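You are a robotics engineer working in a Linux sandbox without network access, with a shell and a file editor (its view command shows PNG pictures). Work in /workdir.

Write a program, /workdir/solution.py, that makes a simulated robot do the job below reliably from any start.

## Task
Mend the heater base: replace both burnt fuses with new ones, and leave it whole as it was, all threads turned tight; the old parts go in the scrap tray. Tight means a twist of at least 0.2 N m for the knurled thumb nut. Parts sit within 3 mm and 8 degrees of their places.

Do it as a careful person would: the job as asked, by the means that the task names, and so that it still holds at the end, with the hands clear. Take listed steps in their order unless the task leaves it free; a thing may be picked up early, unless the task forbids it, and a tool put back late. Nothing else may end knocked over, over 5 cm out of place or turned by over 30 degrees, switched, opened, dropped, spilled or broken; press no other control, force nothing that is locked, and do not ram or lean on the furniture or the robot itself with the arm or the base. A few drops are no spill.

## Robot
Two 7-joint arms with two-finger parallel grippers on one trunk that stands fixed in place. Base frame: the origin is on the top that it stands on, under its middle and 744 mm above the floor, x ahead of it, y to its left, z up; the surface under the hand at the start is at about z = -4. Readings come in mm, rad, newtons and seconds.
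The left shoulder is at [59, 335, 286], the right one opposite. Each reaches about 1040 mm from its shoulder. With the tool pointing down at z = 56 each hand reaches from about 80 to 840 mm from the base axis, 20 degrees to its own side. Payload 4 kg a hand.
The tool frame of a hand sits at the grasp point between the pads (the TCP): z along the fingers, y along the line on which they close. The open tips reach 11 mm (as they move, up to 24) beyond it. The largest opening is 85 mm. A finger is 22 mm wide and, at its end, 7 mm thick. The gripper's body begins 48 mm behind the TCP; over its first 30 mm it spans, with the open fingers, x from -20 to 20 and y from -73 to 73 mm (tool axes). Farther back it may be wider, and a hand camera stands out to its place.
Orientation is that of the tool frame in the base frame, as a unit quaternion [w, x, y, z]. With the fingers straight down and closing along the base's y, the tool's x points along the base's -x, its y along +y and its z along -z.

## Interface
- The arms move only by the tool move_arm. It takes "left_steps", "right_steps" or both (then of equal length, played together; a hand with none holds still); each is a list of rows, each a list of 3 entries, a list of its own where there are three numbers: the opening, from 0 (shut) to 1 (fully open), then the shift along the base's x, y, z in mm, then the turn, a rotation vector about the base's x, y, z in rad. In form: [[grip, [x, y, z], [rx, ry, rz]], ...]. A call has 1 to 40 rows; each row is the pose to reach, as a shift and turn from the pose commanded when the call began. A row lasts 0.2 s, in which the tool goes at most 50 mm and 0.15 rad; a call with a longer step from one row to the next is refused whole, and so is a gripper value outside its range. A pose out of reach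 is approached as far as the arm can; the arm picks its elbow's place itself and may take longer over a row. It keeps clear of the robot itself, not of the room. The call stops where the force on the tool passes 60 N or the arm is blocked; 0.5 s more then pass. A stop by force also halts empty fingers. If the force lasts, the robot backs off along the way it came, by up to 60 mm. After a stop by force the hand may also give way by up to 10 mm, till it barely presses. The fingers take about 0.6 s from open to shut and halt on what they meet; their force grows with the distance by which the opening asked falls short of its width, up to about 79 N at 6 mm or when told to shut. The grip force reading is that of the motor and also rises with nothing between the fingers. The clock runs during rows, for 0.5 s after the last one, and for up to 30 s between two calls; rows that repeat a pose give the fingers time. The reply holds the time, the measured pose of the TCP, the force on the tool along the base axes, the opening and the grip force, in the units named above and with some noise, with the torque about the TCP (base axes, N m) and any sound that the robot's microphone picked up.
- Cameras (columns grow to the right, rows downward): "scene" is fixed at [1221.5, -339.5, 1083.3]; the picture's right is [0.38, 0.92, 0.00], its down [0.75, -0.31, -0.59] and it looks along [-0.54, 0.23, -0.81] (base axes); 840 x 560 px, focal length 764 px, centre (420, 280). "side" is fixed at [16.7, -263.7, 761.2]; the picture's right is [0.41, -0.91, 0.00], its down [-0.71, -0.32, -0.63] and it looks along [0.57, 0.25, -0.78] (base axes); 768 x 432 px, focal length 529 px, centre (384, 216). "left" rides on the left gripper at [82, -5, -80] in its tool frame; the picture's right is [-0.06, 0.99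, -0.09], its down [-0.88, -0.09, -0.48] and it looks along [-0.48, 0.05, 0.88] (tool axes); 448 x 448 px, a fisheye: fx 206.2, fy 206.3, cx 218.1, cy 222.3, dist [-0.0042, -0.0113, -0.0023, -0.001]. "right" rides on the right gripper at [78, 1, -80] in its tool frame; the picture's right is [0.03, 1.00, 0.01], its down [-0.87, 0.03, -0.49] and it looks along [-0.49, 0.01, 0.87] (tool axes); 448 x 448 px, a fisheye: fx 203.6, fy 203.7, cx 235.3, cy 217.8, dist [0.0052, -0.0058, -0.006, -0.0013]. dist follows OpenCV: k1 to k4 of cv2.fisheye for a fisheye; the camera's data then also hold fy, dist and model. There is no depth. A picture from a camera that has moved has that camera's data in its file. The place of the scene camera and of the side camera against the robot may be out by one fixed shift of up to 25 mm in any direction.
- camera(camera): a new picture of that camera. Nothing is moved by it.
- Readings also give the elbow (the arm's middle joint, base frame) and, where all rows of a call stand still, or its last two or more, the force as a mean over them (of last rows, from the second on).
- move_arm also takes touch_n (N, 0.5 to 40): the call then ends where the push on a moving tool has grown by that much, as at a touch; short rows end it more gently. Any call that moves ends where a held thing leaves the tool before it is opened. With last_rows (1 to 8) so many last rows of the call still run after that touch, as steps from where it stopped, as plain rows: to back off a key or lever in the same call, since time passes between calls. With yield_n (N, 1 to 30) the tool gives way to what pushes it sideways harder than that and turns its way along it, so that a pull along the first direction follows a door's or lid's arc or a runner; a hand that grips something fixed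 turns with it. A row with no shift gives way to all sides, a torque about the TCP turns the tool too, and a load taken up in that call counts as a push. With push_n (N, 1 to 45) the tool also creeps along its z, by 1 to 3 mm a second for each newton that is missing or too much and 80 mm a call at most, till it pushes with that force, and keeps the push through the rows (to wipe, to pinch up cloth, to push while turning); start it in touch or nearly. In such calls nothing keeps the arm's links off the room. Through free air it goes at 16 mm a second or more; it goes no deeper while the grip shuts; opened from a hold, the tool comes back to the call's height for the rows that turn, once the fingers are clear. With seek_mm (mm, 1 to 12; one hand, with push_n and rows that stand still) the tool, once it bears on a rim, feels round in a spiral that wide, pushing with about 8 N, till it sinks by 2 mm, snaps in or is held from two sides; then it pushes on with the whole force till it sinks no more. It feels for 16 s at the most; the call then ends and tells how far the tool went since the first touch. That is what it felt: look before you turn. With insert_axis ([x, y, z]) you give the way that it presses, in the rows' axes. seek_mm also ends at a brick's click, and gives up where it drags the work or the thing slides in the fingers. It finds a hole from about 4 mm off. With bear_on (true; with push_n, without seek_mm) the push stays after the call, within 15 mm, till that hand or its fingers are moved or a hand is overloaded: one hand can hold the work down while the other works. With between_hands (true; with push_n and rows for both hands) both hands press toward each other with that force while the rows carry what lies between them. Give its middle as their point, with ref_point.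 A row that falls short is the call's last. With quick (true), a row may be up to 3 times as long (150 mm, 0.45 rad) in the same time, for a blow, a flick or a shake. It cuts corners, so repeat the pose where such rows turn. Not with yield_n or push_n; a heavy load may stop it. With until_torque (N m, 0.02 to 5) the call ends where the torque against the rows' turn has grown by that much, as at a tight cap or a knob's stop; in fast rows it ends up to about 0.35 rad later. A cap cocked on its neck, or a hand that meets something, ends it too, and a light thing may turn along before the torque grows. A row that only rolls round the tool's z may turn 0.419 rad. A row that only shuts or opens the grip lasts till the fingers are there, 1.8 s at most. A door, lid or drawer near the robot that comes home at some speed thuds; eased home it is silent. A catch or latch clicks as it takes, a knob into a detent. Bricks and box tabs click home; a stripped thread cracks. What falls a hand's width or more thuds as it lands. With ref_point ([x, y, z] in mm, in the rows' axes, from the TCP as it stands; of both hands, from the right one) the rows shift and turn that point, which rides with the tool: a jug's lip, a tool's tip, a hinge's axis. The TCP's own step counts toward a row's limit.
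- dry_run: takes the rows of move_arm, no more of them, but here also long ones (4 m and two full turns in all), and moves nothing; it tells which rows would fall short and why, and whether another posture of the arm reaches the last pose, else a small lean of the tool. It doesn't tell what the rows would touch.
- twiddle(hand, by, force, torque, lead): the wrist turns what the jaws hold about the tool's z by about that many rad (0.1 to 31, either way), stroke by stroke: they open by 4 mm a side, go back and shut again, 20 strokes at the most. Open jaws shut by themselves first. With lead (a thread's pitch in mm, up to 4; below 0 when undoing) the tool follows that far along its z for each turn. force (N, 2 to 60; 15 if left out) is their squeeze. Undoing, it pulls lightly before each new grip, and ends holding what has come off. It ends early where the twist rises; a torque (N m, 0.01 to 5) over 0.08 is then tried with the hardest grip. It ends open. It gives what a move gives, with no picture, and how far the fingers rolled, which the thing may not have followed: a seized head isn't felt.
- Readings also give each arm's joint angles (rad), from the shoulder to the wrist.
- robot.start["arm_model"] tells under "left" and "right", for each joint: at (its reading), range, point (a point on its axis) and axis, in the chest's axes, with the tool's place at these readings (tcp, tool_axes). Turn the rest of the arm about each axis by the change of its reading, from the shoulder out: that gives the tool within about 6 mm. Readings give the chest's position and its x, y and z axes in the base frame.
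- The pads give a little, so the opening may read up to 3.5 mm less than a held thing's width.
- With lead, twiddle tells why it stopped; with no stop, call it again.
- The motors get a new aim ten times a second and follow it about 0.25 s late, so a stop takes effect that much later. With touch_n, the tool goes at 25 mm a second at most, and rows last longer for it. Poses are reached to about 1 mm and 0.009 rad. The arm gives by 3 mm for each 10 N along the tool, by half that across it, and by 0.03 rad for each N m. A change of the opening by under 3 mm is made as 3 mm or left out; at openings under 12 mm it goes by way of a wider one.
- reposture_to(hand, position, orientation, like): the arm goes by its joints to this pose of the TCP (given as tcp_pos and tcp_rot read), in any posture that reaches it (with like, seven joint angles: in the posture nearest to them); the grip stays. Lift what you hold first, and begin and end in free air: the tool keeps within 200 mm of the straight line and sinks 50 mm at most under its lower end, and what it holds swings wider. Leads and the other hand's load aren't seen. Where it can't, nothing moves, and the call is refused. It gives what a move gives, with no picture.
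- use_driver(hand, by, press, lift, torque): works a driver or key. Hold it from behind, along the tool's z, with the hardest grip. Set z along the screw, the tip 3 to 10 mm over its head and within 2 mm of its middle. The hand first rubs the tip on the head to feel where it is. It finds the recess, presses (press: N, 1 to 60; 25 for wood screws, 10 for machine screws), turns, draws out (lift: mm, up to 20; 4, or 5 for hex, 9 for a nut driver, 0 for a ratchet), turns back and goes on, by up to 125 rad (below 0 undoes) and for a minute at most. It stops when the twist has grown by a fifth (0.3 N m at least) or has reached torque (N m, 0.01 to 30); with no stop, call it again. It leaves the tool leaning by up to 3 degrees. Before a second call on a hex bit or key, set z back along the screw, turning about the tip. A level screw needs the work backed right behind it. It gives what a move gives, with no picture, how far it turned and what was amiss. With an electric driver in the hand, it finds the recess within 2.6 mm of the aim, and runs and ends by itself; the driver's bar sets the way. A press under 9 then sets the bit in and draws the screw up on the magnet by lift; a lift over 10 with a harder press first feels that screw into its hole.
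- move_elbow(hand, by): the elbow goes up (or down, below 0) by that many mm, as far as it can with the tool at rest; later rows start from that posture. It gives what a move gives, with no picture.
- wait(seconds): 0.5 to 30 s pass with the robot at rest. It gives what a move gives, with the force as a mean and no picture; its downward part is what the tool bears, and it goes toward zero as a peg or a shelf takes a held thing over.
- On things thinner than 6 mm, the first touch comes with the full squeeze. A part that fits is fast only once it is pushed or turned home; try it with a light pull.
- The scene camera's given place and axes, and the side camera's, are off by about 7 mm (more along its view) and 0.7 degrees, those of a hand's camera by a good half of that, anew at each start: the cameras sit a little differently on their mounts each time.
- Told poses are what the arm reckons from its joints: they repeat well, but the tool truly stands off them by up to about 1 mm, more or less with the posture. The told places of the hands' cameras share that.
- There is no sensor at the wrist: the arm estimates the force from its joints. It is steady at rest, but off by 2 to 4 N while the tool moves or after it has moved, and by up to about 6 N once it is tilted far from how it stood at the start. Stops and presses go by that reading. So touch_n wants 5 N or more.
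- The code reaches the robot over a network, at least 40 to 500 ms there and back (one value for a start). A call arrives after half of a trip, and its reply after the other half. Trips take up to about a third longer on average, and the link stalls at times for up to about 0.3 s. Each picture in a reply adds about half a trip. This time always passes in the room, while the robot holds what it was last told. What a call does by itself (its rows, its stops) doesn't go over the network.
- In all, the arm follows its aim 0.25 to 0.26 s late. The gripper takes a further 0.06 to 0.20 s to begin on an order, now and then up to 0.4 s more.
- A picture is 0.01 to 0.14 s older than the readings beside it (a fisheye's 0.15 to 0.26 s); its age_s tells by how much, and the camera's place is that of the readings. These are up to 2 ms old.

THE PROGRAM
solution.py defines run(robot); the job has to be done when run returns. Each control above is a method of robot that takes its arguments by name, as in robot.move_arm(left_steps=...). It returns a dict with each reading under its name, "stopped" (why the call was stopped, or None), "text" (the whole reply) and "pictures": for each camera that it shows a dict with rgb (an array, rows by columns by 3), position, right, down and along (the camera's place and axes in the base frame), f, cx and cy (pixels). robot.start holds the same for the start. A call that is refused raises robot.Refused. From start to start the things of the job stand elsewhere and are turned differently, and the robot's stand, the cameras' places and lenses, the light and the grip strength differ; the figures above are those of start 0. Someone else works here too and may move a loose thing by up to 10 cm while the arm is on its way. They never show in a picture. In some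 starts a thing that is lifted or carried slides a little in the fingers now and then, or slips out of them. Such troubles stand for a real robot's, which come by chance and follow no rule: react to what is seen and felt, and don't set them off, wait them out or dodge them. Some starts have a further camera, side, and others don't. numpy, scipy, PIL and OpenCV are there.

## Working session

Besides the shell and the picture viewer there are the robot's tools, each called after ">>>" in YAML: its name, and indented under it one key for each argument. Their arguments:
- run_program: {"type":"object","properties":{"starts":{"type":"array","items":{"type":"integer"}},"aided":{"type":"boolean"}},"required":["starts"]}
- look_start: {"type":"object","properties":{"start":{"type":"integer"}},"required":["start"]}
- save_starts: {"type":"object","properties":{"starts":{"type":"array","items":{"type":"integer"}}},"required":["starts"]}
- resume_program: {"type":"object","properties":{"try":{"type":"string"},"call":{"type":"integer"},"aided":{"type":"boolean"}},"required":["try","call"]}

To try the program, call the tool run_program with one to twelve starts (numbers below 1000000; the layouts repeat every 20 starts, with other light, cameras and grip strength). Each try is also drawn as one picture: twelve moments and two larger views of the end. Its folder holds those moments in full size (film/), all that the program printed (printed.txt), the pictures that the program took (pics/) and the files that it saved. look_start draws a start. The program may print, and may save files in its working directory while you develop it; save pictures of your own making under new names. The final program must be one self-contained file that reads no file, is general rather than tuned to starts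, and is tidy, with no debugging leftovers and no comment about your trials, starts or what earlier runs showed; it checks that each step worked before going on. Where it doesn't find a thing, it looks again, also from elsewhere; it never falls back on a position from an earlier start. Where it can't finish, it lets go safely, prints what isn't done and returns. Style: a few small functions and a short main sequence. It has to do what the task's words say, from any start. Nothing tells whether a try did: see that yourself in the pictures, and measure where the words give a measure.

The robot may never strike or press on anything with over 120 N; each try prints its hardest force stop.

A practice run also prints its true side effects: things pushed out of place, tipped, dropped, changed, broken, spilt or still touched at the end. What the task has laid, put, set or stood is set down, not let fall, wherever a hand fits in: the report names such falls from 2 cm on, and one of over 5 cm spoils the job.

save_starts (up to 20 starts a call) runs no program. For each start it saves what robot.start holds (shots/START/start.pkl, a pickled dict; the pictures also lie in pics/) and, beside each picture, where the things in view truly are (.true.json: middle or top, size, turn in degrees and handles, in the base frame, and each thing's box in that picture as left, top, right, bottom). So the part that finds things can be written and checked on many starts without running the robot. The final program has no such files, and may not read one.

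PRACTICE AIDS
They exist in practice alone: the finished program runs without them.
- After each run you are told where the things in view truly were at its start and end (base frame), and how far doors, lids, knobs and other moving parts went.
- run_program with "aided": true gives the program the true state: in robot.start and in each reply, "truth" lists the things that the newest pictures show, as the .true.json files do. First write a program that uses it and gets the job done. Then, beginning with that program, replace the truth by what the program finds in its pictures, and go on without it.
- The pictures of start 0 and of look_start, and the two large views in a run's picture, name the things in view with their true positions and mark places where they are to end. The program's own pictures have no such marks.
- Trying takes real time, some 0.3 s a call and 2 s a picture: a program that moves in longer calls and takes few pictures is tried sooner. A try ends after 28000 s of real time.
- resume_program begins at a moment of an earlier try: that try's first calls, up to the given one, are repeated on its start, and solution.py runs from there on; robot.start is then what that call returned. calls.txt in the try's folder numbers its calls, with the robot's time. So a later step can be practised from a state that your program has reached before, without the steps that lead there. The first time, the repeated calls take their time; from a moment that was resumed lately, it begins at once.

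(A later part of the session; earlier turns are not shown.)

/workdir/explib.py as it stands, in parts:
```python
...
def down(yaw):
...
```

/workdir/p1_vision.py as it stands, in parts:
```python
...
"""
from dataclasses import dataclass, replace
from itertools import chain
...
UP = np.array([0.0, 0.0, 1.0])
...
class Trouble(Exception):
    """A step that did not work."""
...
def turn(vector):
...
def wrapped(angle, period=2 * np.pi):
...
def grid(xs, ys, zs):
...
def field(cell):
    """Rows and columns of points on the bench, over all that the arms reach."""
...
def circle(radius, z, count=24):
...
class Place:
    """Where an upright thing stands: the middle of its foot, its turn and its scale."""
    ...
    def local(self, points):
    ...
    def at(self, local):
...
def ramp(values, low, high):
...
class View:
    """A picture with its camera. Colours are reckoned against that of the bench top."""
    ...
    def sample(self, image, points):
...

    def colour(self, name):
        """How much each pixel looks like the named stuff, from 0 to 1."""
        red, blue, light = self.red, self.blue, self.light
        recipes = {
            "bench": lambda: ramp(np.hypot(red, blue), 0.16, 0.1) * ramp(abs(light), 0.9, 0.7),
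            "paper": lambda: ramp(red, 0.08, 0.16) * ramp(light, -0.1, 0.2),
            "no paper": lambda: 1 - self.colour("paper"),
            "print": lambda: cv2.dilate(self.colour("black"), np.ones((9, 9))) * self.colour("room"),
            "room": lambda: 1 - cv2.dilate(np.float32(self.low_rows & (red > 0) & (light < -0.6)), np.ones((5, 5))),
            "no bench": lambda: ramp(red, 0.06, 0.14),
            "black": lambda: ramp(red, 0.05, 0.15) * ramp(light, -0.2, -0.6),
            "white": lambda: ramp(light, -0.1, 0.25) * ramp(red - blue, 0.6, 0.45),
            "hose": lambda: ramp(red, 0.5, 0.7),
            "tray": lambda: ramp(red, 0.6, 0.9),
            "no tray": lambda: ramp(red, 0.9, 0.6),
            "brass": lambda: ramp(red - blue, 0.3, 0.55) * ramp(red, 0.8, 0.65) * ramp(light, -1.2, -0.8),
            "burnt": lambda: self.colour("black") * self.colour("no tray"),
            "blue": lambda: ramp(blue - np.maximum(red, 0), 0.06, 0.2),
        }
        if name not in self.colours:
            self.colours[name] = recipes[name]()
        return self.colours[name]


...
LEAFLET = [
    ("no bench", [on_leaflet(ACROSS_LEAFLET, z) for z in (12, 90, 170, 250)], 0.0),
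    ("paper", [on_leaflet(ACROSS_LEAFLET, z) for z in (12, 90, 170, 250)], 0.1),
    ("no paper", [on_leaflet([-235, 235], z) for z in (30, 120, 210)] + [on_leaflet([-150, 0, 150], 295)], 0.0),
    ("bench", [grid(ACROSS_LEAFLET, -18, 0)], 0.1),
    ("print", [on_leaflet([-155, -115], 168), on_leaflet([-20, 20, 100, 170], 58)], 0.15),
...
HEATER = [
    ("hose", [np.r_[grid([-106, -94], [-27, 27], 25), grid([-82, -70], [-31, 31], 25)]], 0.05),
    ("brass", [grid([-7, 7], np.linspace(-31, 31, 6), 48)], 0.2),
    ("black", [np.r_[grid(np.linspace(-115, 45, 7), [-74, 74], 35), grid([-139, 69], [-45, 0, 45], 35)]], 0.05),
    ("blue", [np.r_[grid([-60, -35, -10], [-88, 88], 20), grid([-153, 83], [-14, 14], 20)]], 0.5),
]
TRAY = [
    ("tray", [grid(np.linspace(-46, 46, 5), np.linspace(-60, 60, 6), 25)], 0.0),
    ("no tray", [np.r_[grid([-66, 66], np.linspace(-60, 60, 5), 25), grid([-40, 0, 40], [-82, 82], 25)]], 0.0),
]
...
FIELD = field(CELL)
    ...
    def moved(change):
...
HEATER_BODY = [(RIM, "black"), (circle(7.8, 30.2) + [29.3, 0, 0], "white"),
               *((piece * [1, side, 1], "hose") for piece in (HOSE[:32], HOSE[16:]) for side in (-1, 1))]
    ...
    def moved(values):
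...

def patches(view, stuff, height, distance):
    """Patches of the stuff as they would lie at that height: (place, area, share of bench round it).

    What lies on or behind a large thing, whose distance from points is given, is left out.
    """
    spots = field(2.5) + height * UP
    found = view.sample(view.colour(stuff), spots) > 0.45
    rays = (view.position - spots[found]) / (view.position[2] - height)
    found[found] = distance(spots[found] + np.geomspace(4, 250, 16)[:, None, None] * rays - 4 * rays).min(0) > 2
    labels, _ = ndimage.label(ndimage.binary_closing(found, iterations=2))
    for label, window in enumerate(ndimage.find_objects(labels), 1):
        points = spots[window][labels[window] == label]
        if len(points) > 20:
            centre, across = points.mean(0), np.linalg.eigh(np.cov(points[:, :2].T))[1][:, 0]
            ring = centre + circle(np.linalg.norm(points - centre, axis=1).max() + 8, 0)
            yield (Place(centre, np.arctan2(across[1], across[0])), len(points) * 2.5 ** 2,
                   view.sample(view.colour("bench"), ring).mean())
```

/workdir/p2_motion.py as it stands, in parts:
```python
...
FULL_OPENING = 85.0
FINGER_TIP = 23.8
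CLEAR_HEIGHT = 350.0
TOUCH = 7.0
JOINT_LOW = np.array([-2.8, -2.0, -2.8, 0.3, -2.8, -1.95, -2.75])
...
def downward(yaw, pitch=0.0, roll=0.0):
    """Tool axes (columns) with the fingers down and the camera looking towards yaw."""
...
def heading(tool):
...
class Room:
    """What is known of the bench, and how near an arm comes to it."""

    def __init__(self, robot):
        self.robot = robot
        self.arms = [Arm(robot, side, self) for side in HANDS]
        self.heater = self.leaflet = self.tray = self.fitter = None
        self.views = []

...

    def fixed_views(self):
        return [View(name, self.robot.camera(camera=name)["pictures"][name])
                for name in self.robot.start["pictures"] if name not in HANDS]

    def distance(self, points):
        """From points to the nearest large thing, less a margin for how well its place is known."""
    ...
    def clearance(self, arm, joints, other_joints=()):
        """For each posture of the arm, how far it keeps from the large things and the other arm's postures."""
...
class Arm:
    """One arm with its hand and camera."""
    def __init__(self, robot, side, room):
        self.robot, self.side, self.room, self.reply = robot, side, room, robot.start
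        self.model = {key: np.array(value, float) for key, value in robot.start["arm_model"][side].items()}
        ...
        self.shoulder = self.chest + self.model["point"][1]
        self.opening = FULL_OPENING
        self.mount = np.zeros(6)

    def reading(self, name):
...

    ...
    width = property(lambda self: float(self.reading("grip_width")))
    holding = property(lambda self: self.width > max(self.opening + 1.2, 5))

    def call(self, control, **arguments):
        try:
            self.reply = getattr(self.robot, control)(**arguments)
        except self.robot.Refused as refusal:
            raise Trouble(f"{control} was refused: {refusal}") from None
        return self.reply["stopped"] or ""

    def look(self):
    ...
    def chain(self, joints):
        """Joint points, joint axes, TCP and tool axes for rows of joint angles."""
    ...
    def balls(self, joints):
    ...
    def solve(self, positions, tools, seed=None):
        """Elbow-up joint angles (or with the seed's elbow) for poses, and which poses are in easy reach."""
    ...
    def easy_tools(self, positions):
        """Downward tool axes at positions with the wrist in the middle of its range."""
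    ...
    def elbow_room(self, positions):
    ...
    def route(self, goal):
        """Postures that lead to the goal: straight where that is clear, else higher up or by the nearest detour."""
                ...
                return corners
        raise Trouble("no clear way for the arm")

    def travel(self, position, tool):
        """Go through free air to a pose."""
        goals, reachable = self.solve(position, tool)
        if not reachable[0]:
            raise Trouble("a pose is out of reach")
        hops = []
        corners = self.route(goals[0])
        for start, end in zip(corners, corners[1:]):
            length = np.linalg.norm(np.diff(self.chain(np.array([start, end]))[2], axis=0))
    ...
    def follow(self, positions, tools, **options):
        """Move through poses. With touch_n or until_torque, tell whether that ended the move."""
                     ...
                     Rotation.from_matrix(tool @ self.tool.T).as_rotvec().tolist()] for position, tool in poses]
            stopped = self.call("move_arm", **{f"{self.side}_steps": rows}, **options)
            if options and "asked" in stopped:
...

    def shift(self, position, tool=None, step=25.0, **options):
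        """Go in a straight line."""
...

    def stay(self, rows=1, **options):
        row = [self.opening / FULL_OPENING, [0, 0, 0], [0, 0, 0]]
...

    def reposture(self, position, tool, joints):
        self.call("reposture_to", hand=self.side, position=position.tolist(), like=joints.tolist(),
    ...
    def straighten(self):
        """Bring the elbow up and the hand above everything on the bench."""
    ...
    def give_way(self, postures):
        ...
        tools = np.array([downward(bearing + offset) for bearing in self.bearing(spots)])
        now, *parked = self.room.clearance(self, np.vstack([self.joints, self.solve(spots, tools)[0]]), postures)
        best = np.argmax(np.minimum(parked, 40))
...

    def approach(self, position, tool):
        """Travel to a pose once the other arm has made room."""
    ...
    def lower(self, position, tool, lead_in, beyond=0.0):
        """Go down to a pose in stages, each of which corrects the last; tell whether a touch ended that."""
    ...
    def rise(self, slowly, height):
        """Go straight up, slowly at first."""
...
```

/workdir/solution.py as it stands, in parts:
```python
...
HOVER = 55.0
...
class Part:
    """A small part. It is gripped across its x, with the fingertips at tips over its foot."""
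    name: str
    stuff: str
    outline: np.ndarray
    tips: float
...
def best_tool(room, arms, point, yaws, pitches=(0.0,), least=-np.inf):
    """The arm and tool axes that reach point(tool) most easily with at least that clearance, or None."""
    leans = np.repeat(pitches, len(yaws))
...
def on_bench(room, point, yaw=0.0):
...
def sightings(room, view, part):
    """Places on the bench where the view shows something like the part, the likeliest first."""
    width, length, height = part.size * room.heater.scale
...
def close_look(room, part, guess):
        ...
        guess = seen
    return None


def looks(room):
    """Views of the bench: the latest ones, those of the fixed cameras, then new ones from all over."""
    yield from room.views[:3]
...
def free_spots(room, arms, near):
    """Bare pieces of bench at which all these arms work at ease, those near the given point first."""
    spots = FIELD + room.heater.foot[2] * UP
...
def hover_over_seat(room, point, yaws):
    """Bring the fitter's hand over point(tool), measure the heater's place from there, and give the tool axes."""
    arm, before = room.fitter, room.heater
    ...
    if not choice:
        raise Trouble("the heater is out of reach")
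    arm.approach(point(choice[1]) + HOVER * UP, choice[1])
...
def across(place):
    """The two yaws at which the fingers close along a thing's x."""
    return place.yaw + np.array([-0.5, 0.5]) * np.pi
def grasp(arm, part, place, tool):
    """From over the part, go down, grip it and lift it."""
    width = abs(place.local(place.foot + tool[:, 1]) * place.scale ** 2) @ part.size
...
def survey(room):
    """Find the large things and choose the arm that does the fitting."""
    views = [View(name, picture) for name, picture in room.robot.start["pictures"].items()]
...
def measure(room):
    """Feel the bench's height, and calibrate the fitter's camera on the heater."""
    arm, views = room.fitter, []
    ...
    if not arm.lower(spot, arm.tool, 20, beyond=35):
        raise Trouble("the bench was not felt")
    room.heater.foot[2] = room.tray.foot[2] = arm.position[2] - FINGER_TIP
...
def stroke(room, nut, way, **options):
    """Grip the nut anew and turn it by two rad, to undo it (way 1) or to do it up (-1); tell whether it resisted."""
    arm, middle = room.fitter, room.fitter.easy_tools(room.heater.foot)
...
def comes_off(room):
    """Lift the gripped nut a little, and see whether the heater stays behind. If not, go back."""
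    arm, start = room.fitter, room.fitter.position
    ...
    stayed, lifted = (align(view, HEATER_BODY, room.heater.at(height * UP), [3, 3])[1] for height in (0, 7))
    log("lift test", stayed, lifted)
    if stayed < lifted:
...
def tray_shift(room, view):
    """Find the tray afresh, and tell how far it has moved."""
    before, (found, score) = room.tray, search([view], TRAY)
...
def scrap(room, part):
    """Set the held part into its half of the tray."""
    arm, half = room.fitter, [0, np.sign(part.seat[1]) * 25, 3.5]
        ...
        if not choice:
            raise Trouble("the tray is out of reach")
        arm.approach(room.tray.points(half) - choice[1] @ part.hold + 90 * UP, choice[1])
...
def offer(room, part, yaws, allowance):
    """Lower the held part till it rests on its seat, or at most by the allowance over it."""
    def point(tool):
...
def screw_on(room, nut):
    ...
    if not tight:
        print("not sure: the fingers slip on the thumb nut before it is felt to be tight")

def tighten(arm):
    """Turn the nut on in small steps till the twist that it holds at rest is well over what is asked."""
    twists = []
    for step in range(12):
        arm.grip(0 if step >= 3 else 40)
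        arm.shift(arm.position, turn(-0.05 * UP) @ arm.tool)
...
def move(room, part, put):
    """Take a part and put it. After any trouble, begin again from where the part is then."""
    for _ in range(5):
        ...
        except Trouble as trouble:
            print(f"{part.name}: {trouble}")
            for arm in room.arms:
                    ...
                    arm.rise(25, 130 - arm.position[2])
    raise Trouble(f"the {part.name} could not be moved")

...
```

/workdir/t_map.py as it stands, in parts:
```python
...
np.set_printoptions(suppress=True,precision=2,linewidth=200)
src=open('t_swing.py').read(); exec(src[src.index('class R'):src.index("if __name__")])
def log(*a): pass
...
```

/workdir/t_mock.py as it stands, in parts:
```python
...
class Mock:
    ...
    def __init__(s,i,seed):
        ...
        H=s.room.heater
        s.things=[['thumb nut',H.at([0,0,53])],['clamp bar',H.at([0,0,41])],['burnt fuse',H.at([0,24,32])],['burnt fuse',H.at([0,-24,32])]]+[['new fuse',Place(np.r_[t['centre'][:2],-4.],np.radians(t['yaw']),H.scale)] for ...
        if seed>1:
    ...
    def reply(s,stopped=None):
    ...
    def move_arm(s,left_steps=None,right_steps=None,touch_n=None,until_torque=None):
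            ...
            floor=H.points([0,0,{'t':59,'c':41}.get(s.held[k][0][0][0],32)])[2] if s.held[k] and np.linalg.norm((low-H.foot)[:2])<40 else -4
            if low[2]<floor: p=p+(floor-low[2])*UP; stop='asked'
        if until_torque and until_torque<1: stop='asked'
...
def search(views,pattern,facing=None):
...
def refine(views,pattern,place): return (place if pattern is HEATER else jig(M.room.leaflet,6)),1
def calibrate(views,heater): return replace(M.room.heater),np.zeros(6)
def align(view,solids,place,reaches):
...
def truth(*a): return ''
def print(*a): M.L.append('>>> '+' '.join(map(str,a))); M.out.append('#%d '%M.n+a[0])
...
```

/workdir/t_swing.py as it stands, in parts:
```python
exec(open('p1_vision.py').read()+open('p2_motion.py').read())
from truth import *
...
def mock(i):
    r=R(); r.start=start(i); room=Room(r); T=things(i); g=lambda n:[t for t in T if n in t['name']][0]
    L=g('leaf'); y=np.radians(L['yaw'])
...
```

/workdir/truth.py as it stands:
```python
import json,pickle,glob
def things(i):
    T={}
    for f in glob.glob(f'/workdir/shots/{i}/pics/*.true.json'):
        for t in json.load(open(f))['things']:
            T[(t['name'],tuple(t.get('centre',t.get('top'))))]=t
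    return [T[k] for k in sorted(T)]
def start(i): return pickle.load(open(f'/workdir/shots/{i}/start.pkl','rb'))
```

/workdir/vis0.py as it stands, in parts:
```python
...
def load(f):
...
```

```bash
cd /workdir && grep "grip<grasp" runs/017_start63/log.txt | awk '{print $(NF-4),$(NF-3)}' | tr '\n' ';' && cp p3_job.py p3_old.py && python - <<'E'
s=open('p1_vision.py').read()
s=s.replace('''            "brass": lambda: ramp(red - blue, 0.3, 0.55) * ramp(red, 0.8, 0.65) * ramp(light, -1.2, -0.8),
            "burnt": lambda: self.colour("black") * self.colour("no tray"),
''','''            "warm": lambda: ramp(red - blue, 0.3, 0.55) * ramp(red, 0.8, 0.65) * ramp(light, -1.2, -0.8),
            "brown": lambda: ramp(abs(red - np.median(red[self.colour("black") > 0.9]) - 0.27), 0.2, 0.14),
            "burnt": lambda: self.colour("brown") * ramp(blue, -0.24, -0.14) * ramp(light, 0, -0.2),
            "brass": lambda: self.colour("warm") * (1 - self.colour("burnt")),
''')
old=s[s.index("def patches("):]
new='''def cloud_place(points):
    """The middle of points, turned so that x lies the way in which they spread least."""
    across = np.linalg.eigh(np.cov(points[:, :2].T))[1][:, 0]
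    return Place(points.mean(0), np.arctan2(across[1], across[0]))


def patches(view, stuff, height, distance):
    """Patches of the stuff as they would lie at that height: (place, area, share of bench round it).

    What lies on or behind a large thing, whose distance from points is given, is left out.
    """
    spots = field(2.5) + height * UP
    found = view.shows(stuff, spots) > 0.45
    rays = (view.position - spots[found]) / (view.position[2] - height)
    found[found] = distance(spots[found] + np.geomspace(4, 250, 16)[:, None, None] * rays - 4 * rays).min(0) > 2
    labels, _ = ndimage.label(ndimage.binary_closing(found, iterations=2))
    for label, window in enumerate(ndimage.find_objects(labels), 1):
        points = spots[window][labels[window] == label]
        if len(points) > 20:
            place = cloud_place(points)
            ring = place.points(circle(np.linalg.norm(points - place.foot, axis=1).max() + 8, 0))
            yield place, len(points) * 2.5 ** 2, view.shows("bench", ring).mean()
'''
s=s.replace(old,new)
s=s.replace('''    def colour(self, name):''','''    def shows(self, stuff, points):
        return self.sample(self.colour(stuff), points)

    def colour(self, name):''')
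open('p1_vision.py','w').write(s)

s=open('p2_motion.py').read()
s=s.replace('''    def __init__(self, robot):
        self.robot = robot
''','''    def __init__(self, robot, parts):
        self.robot, self.parts = robot, parts
''').replace('''    def fixed_views(self):''','''    def on_bench(self, point, yaw=0.0):
        return Place(np.r_[point[:2], self.heater.foot[2]], yaw, self.heater.scale)

    def seat(self, part):
        return self.heater.at(part.seat)

    def fixed_views(self):''')
s=s.replace('''        self.opening = FULL_OPENING
        self.mount = np.zeros(6)
''','''        self.opening, self.load, self.mount = FULL_OPENING, None, np.zeros(6)
''').replace("self.width > max(self.opening + 1.2, 5))","self.width > max(self.opening + 1.2, 5) and self.reading(\"finger_force\") > 2)")
s=s.replace('''    def call(self, control, **arguments):
        try:''','''    def call(self, control, **arguments):
        """Work a control; tell whether it ended at the touch or torque that was asked for."""
        try:''').replace('''        return self.reply["stopped"] or ""
''','''        if self.load and not self.holding:
            self.load.place, self.load.astray = self.room.on_bench(self.position), True
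            self.load = None
            raise Trouble("it slipped out of the fingers")
        stopped = self.reply["stopped"]
        if stopped and "asked" not in stopped:
            raise Trouble(stopped)
        return bool(stopped)
''')
old=s[s.index('''            stopped = self.call("move_arm", **{f"{self.side}_steps": rows}'''):s.index("    def shift(")]
s=s.replace(old,'''            if self.call("move_arm", **{f"{self.side}_steps": rows}, **options):
                return True
            if np.linalg.norm(self.position - poses[-1][0]) > 8:
                raise Trouble("the arm fell short of a pose")
        return False

''')
old=s[s.index("    def stay("):s.index("    def reposture(")]
s=s.replace(old,'''    def screw(self, angle, **options):
        """Turn about the vertical, rising or sinking a little more than a thread does."""
        return self.shift(self.position + 0.3 * angle * UP, turn(angle * UP) @ self.tool, **options)

    def grip(self, opening):
        if abs(opening - self.opening) > 0.5:
            self.opening = min(float(opening), FULL_OPENING)
            self.follow([self.position] * 2, [self.tool] * 2)

''')
s=s.replace('''        raise Trouble("no clear way for the arm")

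''','''        return None

''').replace('''        if not reachable[0]:
            raise Trouble("a pose is out of reach")
        hops = []
        corners = self.route(goals[0])
''','''        corners, hops = reachable[0] and self.route(goals[0]), []
        if not corners:
            raise Trouble("the arm finds no clear way")
''')
old=s[s.index("        now, *parked ="):s.index("    def approach(")]
s=s.replace(old,'''        goals, reachable = self.solve(spots, tools)
        now, *parked = np.minimum(self.room.clearance(self, np.vstack([self.joints, goals]), postures), 40)
        for k in np.argsort(np.negative(parked), kind="stable"):
            if parked[k] > now + 10 and reachable[k] and self.route(goals[k]):
                return self.travel(spots[k], tools[k])

''')
s+='''
    def release(self):
        self.load = None
        self.grip(self.width + 11)
        self.rise(10, HOVER)

    def look_round(self, position):
        """Three views of what lies under the position, with the camera on a different side each time."""
        easy = self.easy_tools(position)
        for swing in np.copysign(2.0, wrapped(heading(self.tool) - heading(easy))) * np.array([1, 0, -1]):
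            self.approach(position, turn(swing * UP) @ easy)
            yield self.look()
'''
open('p2_motion.py','w').write(s)
t=open('t_swing.py').read().replace("room=Room(r)","room=Room(r,[])"); open('t_swing.py','w').write(t)
E
cat > p3_job.py <<'E'


# ---------------------------------------------------------------- finding the small parts

PITCHES = (0.0, 0.2, -0.2, 0.35, -0.35, 0.5, 0.65)
ANY_YAW = np.arange(12) * np.pi / 6


@dataclass(eq=False)
class Part:
    """A small part. It is gripped across its x, with the fingertips at tips over its foot.

    lead_in is how far it slides into its seat; hold is its foot in the tool frame while it is held.
    """
    name: str
    stuff: str
    outline: np.ndarray
    tips: float
    lead_in: float
    seat: tuple
    seated: bool = True
    astray: bool = False
    toppled: bool = False
    misses: int = 0
    place: Place = None
    hold: np.ndarray = None

    size = property(lambda self: self.outline.max(0) * [2, 2, 1])

    def grip_point(self, place, tool):
        tips = max(self.tips * place.scale, 2.5 + 11 * abs(tool[2, 0]))
        return place.foot + tips * UP - FINGER_TIP * tool[:, 2]

    def fit(self, view, place, reaches):
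        return align(view, [(self.outline, self.stuff)], place, reaches)


def fuses(name, stuff, seated):
    return [Part(name, stuff, grid([-9, 9], [-12, 12], [0, 18]), 8.5, 6, (0, y, 32), seated) for y in (-24, 24)]


def across(place):
    """The two yaws at which the fingers close along a thing's x."""
    return place.yaw + np.array([-0.5, 0.5]) * np.pi


def best_tool(room, arms, point, yaws, pitches=(0.0,), least=-np.inf):
    """The arm and tool axes that reach point(tool) most easily with at least that clearance, or None."""
    leans = np.repeat(pitches, len(yaws))
    tools = np.array([downward(yaw, pitch) for pitch in pitches for yaw in yaws])
    points, choices = np.array([point(tool) for tool in tools]), []
    for arm in arms:
        (low, low_reached), (high, high_reached) = (arm.solve(points + rise * UP, tools) for rise in (0, HOVER))
        below, above = room.clearance(arm, low), room.clearance(arm, high)
        cost = (10 * abs(leans) + 0.3 * np.linalg.norm(high - arm.joints, axis=1) + 0.1 * high[:, 6] ** 2
                - 0.5 * np.minimum(above, 12) - 0.5 * np.clip(below, -10, 5) + 5 * (arm is not room.fitter))
        choices += [(cost[k], arm, tools[k]) for k in np.flatnonzero(low_reached & high_reached & (below > least))]
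    return min(choices, key=lambda choice: choice[0])[1:] if choices else None


def sightings(room, view, part):
    """Places on the bench where the view shows something like the part, the likeliest first."""
    width, length, height = part.size * room.heater.scale
    found = [(round(around, 1), room.on_bench(patch.foot, patch.yaw)) for patch, area, around
             in patches(view, part.stuff, room.heater.foot[2] + height / 2, room.distance)
             if around > 0.25 and 0.55 * width * length < area < (width + 1.6 * height) * (length + 0.4 * height)]
    return [place for _, place in sorted(found, key=lambda sighting: -sighting[0])]


def groove_up(view, place):
    """Whether the top of a new fuse shows its capsule, as a line that isn't blue."""
    lines = place.points(grid(np.linspace(-2, 2, 5), np.linspace(-6, 6, 7), 16))
    log("groove", view.shows("blue", lines).reshape(5, 7).max(1))
    return view.shows("blue", lines).reshape(5, 7).max(1).min() < 0.8


def close_look(room, part, guess):
    """The exact place of the part, if it lies on the bench near the guess."""
    def stance(tool):
        return guess.foot + 65 * UP - 40 * tool[:, 0] * [1, 1, 0]

    for _ in range(3):
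        choice = best_tool(room, room.arms, stance, ANY_YAW, PITCHES, 0)
        if not choice:
            break
        arm, tool = choice
        arm.approach(stance(tool) + HOVER * UP, tool)
        view = arm.look()
        seen = min(sightings(room, view, part), key=guess.distance, default=None)
        if not seen or guess.distance(seen) > 150:
            break
        if guess.distance(seen) < 40:
            fits = [part.fit(view, replace(seen, yaw=seen.yaw + yaw), [6, 4, 3, 3]) for yaw in ANY_YAW[:6]]
            place, share = max(fits, key=lambda fit: fit[1])
            log("close", part.name, place, round(share, 2), truth(part.name, place))
            part.toppled = part.stuff == "blue" and not groove_up(view, place)
            return place if share > 0.35 else None
        guess = seen
    return None


def looks(room):
    """Views of the bench: the latest ones, those of the fixed cameras, then new ones from all over."""
    yield from room.views[:3]
    yield from room.fixed_views()
    for arm in room.arms:
        spots = arm.ring(np.linspace(-1.0, 1.0, 4), [320, 560], 300)
        for spot in spots[arm.elbow_room(spots) > 12]:
            with suppress(Trouble):
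                arm.approach(spot, arm.easy_tools(spot))
            yield arm.look()
        yield from room.fixed_views()


def rummage(room, part, holder):
    """The place of the part if it has fallen into the heater or the tray: there all views show its colour."""
    cells = holder.points(grid(np.linspace(-107, 107, 86), np.linspace(-77, 77, 62), np.linspace(3, 78, 30)))
    solid = np.min([view.shows(part.stuff, cells) for view in room.fitter.look_round(holder.foot + 200 * UP)], 0)
    for other in room.parts:
        known = room.seat(other) if other.seated else other.place
        if known and other is not part and other.stuff == part.stuff:
            solid *= (abs(known.local(cells)) > other.size / 2 + 3)[:, :2].any(1)
    density = ndimage.uniform_filter(solid.reshape(86, 62, 30), 7).ravel()
    log("rummage", density.max())
    if density.max() < 0.3:
        return None
    lump = cells[(solid > 0.3) & (np.linalg.norm(cells - cells[density.argmax()], axis=1) < part.size[1])]
    place = replace(cloud_place(lump), scale=room.heater.scale).at(-part.size[2] / 2 * UP)
    log("rummage", part.name, place, truth(part.name, place))
    return room.seat(part) if np.linalg.norm(place.foot - room.seat(part).foot) < 4 else place


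def findings(room, part):
    """Seek a loose part, giving a place or None for each try: where it was last, then wherever its like shows."""
    if part.astray:
        yield rummage(room, part, room.heater.at([-35, 0, 0]))
    tried = []
    guesses = (guess for view in looks(room) for guess in sightings(room, view, part)[:2])
    for guess in chain([part.place] if part.place else [], guesses):
        if all(guess.distance(other) > 30 for other in tried):
            tried.append(guess)
            yield close_look(room, part, guess)
    with suppress(Trouble):
        yield rummage(room, part, replace(room.tray, yaw=room.tray.yaw + np.pi / 2, scale=0.65))


def locate(room, part):
    """Find a loose part. If no camera shows it, it may be back in its seat, so that is tried next."""
    part.place = next(filter(None, findings(room, part)), None)
    part.astray = part.place is None or part.place.foot[2] != room.heater.foot[2]
    if not part.place:
        part.seated = True
        raise Trouble("it is not found")


# ---------------------------------------------------------------- taking and setting down

SKEWS = (0, 0, np.pi / 2, np.pi / 4, -np.pi / 4)
TUMBLE = 0.6


def free_spots(room, arms, near):
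    """Bare pieces of bench at which all these arms work at ease, those near the given point first."""
    spots = FIELD + room.heater.foot[2] * UP
    bare = np.any([ndimage.minimum_filter(view.shows("bench", spots), 11) > 0.3
                   for view in room.views + room.fixed_views()], 0) & (spots[..., 0] > 60)
    spots = spots[::3, ::3][bare[::3, ::3]]
    if not len(spots):
        raise Trouble("there is no room on the bench")
    lying = [np.linalg.norm(spots - part.place.foot, axis=1) - 40 for part in room.parts if part.place]
    strain = np.maximum(48 - np.min([room.distance(spots), *lying], 0), 0)
    for arm in arms:
        reach = np.linalg.norm((spots - arm.shoulder)[:, :2], axis=1)
        strain += np.maximum(abs(reach - 480) - 190, 0) + np.maximum(25 - arm.elbow_room(spots + 80 * UP), 0)
    return spots[np.argsort(np.linalg.norm(spots - near, axis=1) + 20 * strain)[:60]]


def set_down(arm, place, tool):
    point = place.foot - tool @ arm.load.hold
    arm.approach(point + HOVER * UP, tool)
    if not arm.lower(point, tool, 2, beyond=15) or arm.position[2] > point[2] + 20:
        raise Trouble("it did not come to rest")
    arm.load.place = place
    arm.release()


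def set_aside(room, part, pitch=None):
    """Set the held part on the bench where the fitter gets at it, as it was taken unless a pitch is given."""
    arm = next(arm for arm in room.arms if arm.load)
    for spot in free_spots(room, {arm, room.fitter}, (arm.position + room.heater.foot) / 2):
        choice = best_tool(room, [arm], lambda tool: spot - tool @ part.hold, heading(arm.tool) + ANY_YAW,
                           [pitch or np.arcsin(arm.tool[2, 0])], 0)
        if choice:
            return set_down(arm, room.on_bench(spot, heading(choice[1]) + np.pi / 2), choice[1])
    raise Trouble("there is no place to set it down")


def hover_over_seat(room, point, yaws):
    """Bring the fitter's hand over point(tool), measure the heater's place from there, and give the tool axes."""
    arm, before = room.fitter, room.heater
    choice = best_tool(room, [arm], point, yaws)
    if not choice:
        raise Trouble("the heater is out of reach")
    arm.approach(point(choice[1]) + HOVER * UP, choice[1])
    place, share = align(arm.look(), HEATER_BODY, before, [5, 3, 3])
    log("heater", before.local(place.foot)[:2], round(share, 2))
    if share > 0.2:
        room.heater = place
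    return turn((room.heater.yaw - before.yaw) * UP) @ choice[1]


def grasp(arm, part, place, tool):
    """From over the part, go down, grip it and lift it."""
    narrowest, widest = part.size[0] * place.scale, min(np.ptp(place.points(part.outline) @ tool[:, 1]), 42)
    widest += 7 * (part.astray or part.toppled)
    arm.grip(widest + 12)
    if arm.lower(part.grip_point(place, tool), tool, part.size[2] - part.tips):
        arm.shift(arm.position + 1.5 * UP)
    arm.grip(narrowest - 4.5)
    if not (arm.holding and narrowest - 2.5 < arm.width < widest + 2.5):
        part.seated, part.astray, part.misses = False, part.astray or part.seated, part.misses + 1
        arm.release()
        raise Trouble("the fingers missed it")
    part.seated, part.astray, part.misses, part.place = False, False, 0, None
    arm.load, part.hold = part, (place.foot - arm.position) @ arm.tool * [1, 0, 1]
    arm.rise(part.lead_in + 4, HOVER)


def take_loose(part, arm, tool):
    """Go over the part, look once more if it lies square on the bench, and lift it."""
    place = part.place
    arm.grip(40)
    arm.approach(part.grip_point(place, tool) + HOVER * UP, tool)
    if not (part.astray or part.toppled):
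        place, share = part.fit(arm.look(), place, [8, 5, 3, 3])
        log("again", part.name, place, round(share, 2), truth(part.name, place))
        if share < 0.35:
            raise Trouble("it is no longer there")
        if part.name != "thumb nut":
            tool = turn((place.yaw - part.place.yaw) * UP) @ tool
    grasp(arm, part, place, tool)


def take(room, part):
    """Get a loose part into the fitter's hand, held as it goes into its seat.

    A part that lies badly is first brought to a better spot by either arm, and rolled over if need be.
    """
    def point(tool):
        return part.grip_point(part.place, tool)

    for _ in range(8):
        locate(room, part)
        compact = part.size[1] < 30
        skew = SKEWS[part.misses % len(SKEWS)] * compact
        yaws, pitch, choice = across(part.place) + skew, None, None
        if part.astray:
            choice = best_tool(room, [room.fitter], point, yaws)
        elif part.toppled:
            choice = best_tool(room, room.arms, point, yaws + np.pi / 2, [TUMBLE], 0)
            pitch = choice and -TUMBLE
        elif not skew and (square := best_tool(room, [room.fitter], point, yaws, least=0)):
            return take_loose(part, *square)
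        yaws = np.r_[yaws, yaws + np.pi / 2] if compact and not skew else yaws
        choice = (choice or best_tool(room, room.arms, point, yaws, PITCHES, -4)
                  or best_tool(room, room.arms, point, np.r_[yaws - 0.5, yaws, yaws + 0.5], PITCHES, -10))
        if not choice:
            break
        take_loose(part, *choice)
        set_aside(room, part, pitch)
    raise Trouble("it can't be gripped where it lies")


def unseat(room, part):
    if part.name == "thumb nut":
        return unscrew(room, part)
    room.fitter.grip(40)
    tool = hover_over_seat(room, lambda tool: part.grip_point(room.seat(part), tool), across(room.heater))
    grasp(room.fitter, part, room.seat(part), tool)


def tray_shift(room):
    """Find the tray afresh, and tell how far it has moved."""
    before, (found, score) = room.tray, search([room.fitter.look()], TRAY)
    log("tray", found, score, truth("tray", found))
    if score > 0.3:
        yaw = before.yaw + wrapped(found.yaw - before.yaw, np.pi)
        room.tray = replace(room.on_bench(found.foot, yaw), scale=found.scale)
    return before.distance(found)


def scrap(room, part):
    """Set the held part into its half of the tray."""
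    arm, half, shift = room.fitter, [0, np.sign(part.seat[1]) * 25, 3.5], np.inf
    for _ in range(5):
        choice = best_tool(room, [arm], lambda tool: room.tray.points(half) - tool @ part.hold, ANY_YAW, PITCHES, -5)
        if not choice:
            raise Trouble("the tray is out of reach")
        if shift < 10:
            break
        arm.approach(room.tray.points(half) - choice[1] @ part.hold + HOVER * UP, choice[1])
        shift = tray_shift(room)
    set_down(arm, room.tray.at(half), choice[1])
    tray_shift(room)
    if (abs(room.tray.local(part.place.foot)[:2]) > [50, 64]).any():
        raise Trouble("it is not in the tray")


def offer(room, part, yaws, allowance):
    """Lower the held part till it rests on its seat, or at most by the allowance over it."""
    def point(tool):
        return room.seat(part).foot - tool @ part.hold

    arm, tool = room.fitter, hover_over_seat(room, point, yaws)
    rests = arm.lower(point(tool), tool, part.lead_in, beyond=6)
    log("fit", part.name, (arm.position - point(tool)) @ turn(room.heater.yaw * UP))
    if not rests or arm.position[2] > point(tool)[2] + allowance:
        raise Trouble("it did not go into its seat")
    part.seated, arm.load = True, None


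def insert(room, part):
    offer(room, part, across(room.heater), 2.5)
    room.fitter.release()
    seat = room.seat(part)
    place, share = part.fit(room.fitter.look(), seat, [4, 3, 3])
    log("seated", part.name, seat.local(place.foot), round(np.degrees(place.yaw - seat.yaw), 1), round(share, 2))
    if share < 0.2 or place.distance(seat) > 3.5 or abs(place.yaw - seat.yaw) > np.radians(8):
        part.seated, part.astray = False, True
        raise Trouble("it does not sit right")


# ---------------------------------------------------------------- the thumb nut

NUT_OPENING = 40


def stroke(room, nut, way, **options):
    """Grip the nut anew and turn it by two rad, to undo it (way 1) or to do it up (-1); tell whether it resisted."""
    arm = room.fitter
    arm.grip(NUT_OPENING)
    arm.screw(wrapped(heading(arm.easy_tools(arm.position)) - heading(arm.tool)) - way)
    arm.grip(0)
    if arm.width < 15:
        nut.seated, nut.astray = False, True
        raise Trouble("it is not on its stud")
    return arm.screw(2 * way, **options)


def comes_off(room):
    """Lift the gripped nut a little, and see whether the heater stays behind. If not, go back."""
    arm = room.fitter
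    arm.shift(arm.position + 7 * UP, step=2.5)
    view = arm.look()
    stayed, lifted = (align(view, HEATER_BODY, room.heater.at(height * UP), [3, 3])[1] for height in (0, 7))
    log("lift test", round(stayed, 2), round(lifted, 2))
    if stayed <= lifted:
        arm.shift(arm.position - 7 * UP, step=2.5)
    return stayed > lifted


def unscrew(room, nut):
    def point(tool):
        return nut.grip_point(room.seat(nut), tool) + 3 * UP

    arm = room.fitter
    arm.grip(NUT_OPENING)
    tool = hover_over_seat(room, point, [heading(arm.easy_tools(room.heater.foot))])
    if arm.lower(point(tool), tool, nut.lead_in):
        raise Trouble("the fingers met it")
    for count in range(1, 49):
        at_end = stroke(room, nut, 1, until_torque=0.5 if count > 3 else 3)
        if (at_end or count >= 24 and count % 6 == 0) and comes_off(room):
            nut.seated, nut.astray, nut.hold, arm.load = False, False, FINGER_TIP * UP, nut
            return arm.rise(nut.lead_in, 45)
    raise Trouble("it does not come off")


def tighten(arm):
    """Turn the nut on in small steps till the twist that it holds at rest is well over what is asked.

    The first three steps are made with open fingers, to learn what the wrist reads by itself.
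    """
    twists = []
    for step in range(12):
        arm.grip(0 if step >= 3 else NUT_OPENING)
        arm.screw(-0.05)
        twists.append(arm.reading("moment")[2])
        if step >= 5 and np.mean(twists[-3:]) - np.mean(twists[:3]) > 0.38:
            break
    log("twists", np.array(twists))
    return np.mean(sorted(twists[3:])[-3:]) - np.mean(twists[:3]) > 0.28


def screw_on(room, nut):
    """Set the nut on its stud, turn it tight, and feel on its top that it has gone all the way down."""
    arm = room.fitter
    offer(room, nut, [heading(arm.easy_tools(room.heater.foot))], 10.5)
    arm.screw(-1)
    arm.grip(NUT_OPENING)
    arm.shift(np.r_[arm.position[:2], nut.grip_point(room.seat(nut), arm.tool)[2] + 2])
    tight = any(stroke(room, nut, -1, until_torque=0.5) and tighten(arm) for _ in range(30)) or tighten(arm)
    arm.release()
    top, tool = room.seat(nut).points(nut.size[2] * UP) + FINGER_TIP * UP, arm.easy_tools(room.heater.foot)
    arm.grip(12)
    arm.travel(top + 40 * UP, tool)
    arm.lower(top, tool, 6, beyond=5)
    proud = arm.position[2] - top[2]
    log("proud", round(proud, 1))
    arm.rise(5, HOVER)
    if abs(proud) > 2.5:
        raise Trouble("it is not down on the clamp bar")
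    if not tight:
        print("not sure: the fingers slip on the thumb nut before it is felt to be tight")


# ---------------------------------------------------------------- the job

def survey(room):
    """Find the large things and choose the arm that does the fitting."""
    def strain(arm):
        to_heater, to_tray = (np.linalg.norm((thing.foot - arm.shoulder)[:2]) for thing in (room.heater, room.tray))
        cramped = max(50 - arm.elbow_room(room.heater.foot + 150 * UP)[0], 0)
        return (to_heater - 490) ** 2 + 0.2 * (to_tray - 490) ** 2 + 10 * cramped ** 2

    views = [View(name, picture) for name, picture in room.robot.start["pictures"].items()]
    for arm in room.arms:
        arm.straighten()
        views.append(arm.look())
    room.heater, room.tray = search(views, HEATER)[0], search(views, TRAY)[0]
    room.leaflet = search(views, LEAFLET, facing=room.heater.foot)[0]
    log(room.heater, room.tray, room.leaflet)
    room.fitter = min(room.arms, key=strain)


def measure(room):
    """Feel the bench's height, and calibrate the fitter's camera on the heater."""
    arm = room.fitter
    views = [view for height in (230, 125) for view in arm.look_round(room.heater.foot + height * UP)]
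    room.leaflet = refine(views[:3], LEAFLET, room.leaflet)[0]
    spot = free_spots(room, [arm], room.heater.foot)[0] + FINGER_TIP * UP
    arm.grip(25)
    arm.approach(spot + (HOVER + 20) * UP, arm.easy_tools(spot))
    if not arm.lower(spot, arm.tool, 20, beyond=35):
        raise Trouble("the bench was not felt")
    room.heater.foot[2] = room.tray.foot[2] = arm.position[2] - FINGER_TIP
    arm.shift(arm.position + (HOVER + 20) * UP)
    room.heater, arm.mount = calibrate(views, refine(views[:3], HEATER, room.heater)[0])
    for view in views:
        view.mount = arm.mount
    log(room.heater, arm.mount, room.leaflet, truth("clamp", room.heater))


def free_hands(room):
    """Let go of what is fixed, come up, and set down what is carried."""
    for arm in room.arms:
        if arm.holding and not arm.load:
            arm.release()
        if arm.position[2] < 100 and room.clearance(arm, arm.joints[None])[0] < 15 or arm.position[2] < 60:
            arm.rise(25, HOVER)
        if arm.load:
            set_aside(room, arm.load)


def move(room, part, put):
    """Take a part and put it. After any trouble, begin again from where the part is then."""
    for _ in range(8):
        try:
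            free_hands(room)
            (unseat if part.seated else take)(room, part)
            return put(room, part)
        except Trouble as trouble:
            print(f"{part.name}: {trouble}")
    raise Trouble(f"the {part.name} could not be moved")


def run(robot):
    nut = Part("thumb nut", "brass", np.r_[circle(13.2, 0), circle(13.2, 15)], 3, 15, (0, 0, 53))
    bar = Part("clamp bar", "brass", grid([-12.4, 12.4], [-37.7, 37.7], [9, 12]), 2.5, 24, (0, 0, 41))
    burnt, new = fuses("burnt fuse", "burnt", True), fuses("new fuse", "blue", False)
    room = Room(robot, [nut, bar, *burnt, *new])
    steps = [(nut, set_aside), (bar, set_aside), *((fuse, scrap) for fuse in burnt),
             *((fuse, insert) for fuse in new), (bar, insert), (nut, screw_on)]
    try:
        survey(room)
        measure(room)
        while steps:
            move(room, *steps[0])
            del steps[0]
        room.fitter.rise(5, 60)
        room.fitter.look()
    except Trouble as trouble:
        print(f"stopped, as {trouble}; not done:", ", ".join(f"{put.__name__} {part.name}" for part, put in steps))
        with suppress(Trouble):
            free_hands(room)
E
sed -i 's/^from dataclasses import/from contextlib import suppress\nfrom dataclasses import/' p1_vision.py; sed -i 's/^TOUCH = 7.0/HOVER = 55.0\nTOUCH = 7.0/' p2_motion.py
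cat > t_mock_extra.py <<'E'
_travel=Arm.travel
def travel(self,p,R):
    try: return _travel(self,p,R)
    except Trouble as e:
        g,ok=self.solve(p,R); ends=np.array([self.joints,g[0]]); o=self.room.other(self)
        c,r=self.balls(np.linspace(*ends,30)); d=self.room.distance(c)-r
        raise Trouble('NOWAY %s %s -> %s %s q7 %s ends %s %s direct %.0f ball %d other at %s'%(self.side,*self.chain(ends)[2].round(),ok,ends[:,6].round(1),self.room.clearance(self,ends).round(),self.room.clearance(self,ends,[o.joints]).round(),d.min(),d.min(0).argmin(),o.position.round()))
Arm.travel=travel
def groove_up(view,place): return True
def rummage(*a): return None
E
python - <<'E'
s=open('/workdir/t_mock.py').read()
s=s.replace("            if low[2]<floor:","            if abs(g-12)<.1: floor=H.points([0,0,68])[2]\n            if low[2]<floor:")
open('/workdir/t_mock.py','w').write(s)
E
time python t_mock.py $(seq 0 19) | cut -c1-230
```

```text
36.0 0.1;24.8 25.5;30.0 0.0;17.6 19.6;29.5 0.0;17.6 21.5;35.5 0.1;23.6 19.0;29.5 0.1;18.0 18.7;36.0 0.1;23.6 19.4;29.5 0.0;18.0 19.0;36.0 0.0;24.4 25.8;37.2 0.0;26.4 19.2;
Still running in the background as job /tmp/bash_jobs.1000/629cb97c1ec9 (pid 4805).
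```

```bash
cat /tmp/bash_jobs.1000/629cb97c1ec9/stdout | tail -30; cat /tmp/bash_jobs.1000/629cb97c1ec9/rc; kill -- -$(cat /tmp/bash_jobs.1000/629cb97c1ec9/pid); cd /workdir; ls; nproc
```

```text
36.0 0.1;24.8 25.5;30.0 0.0;17.6 19.6;29.5 0.0;17.6 21.5;35.5 0.1;23.6 19.0;29.5 0.1;18.0 18.7;36.0 0.1;23.6 19.4;29.5 0.0;18.0 19.0;36.0 0.0;24.4 25.8;37.2 0.0;26.4 19.2;NOTES.md
build.sh
data.py
dbg.py
e1.py
e2.py
e3.py
e4.py
e5.py
e6.py
explib.py
p1_vision.py
p2_motion.py
p3_job.py
p3_old.py
pic.py
pics
runlib.py
runs
sheet.py
short.py
shots
solution.py
start0
t_blob.py
t_cal.py
t_dims.py
t_leaf.py
t_lift.py
t_map.py
t_mock.py
t_mock_extra.py
t_model.py
t_route.py
t_survey.py
t_swing.py
t_sym.py
t_tone.py
tmp
truth.py
vis0.py
2cat: /tmp/bash_jobs.1000/629cb97c1ec9/rc: No such file or directory
```

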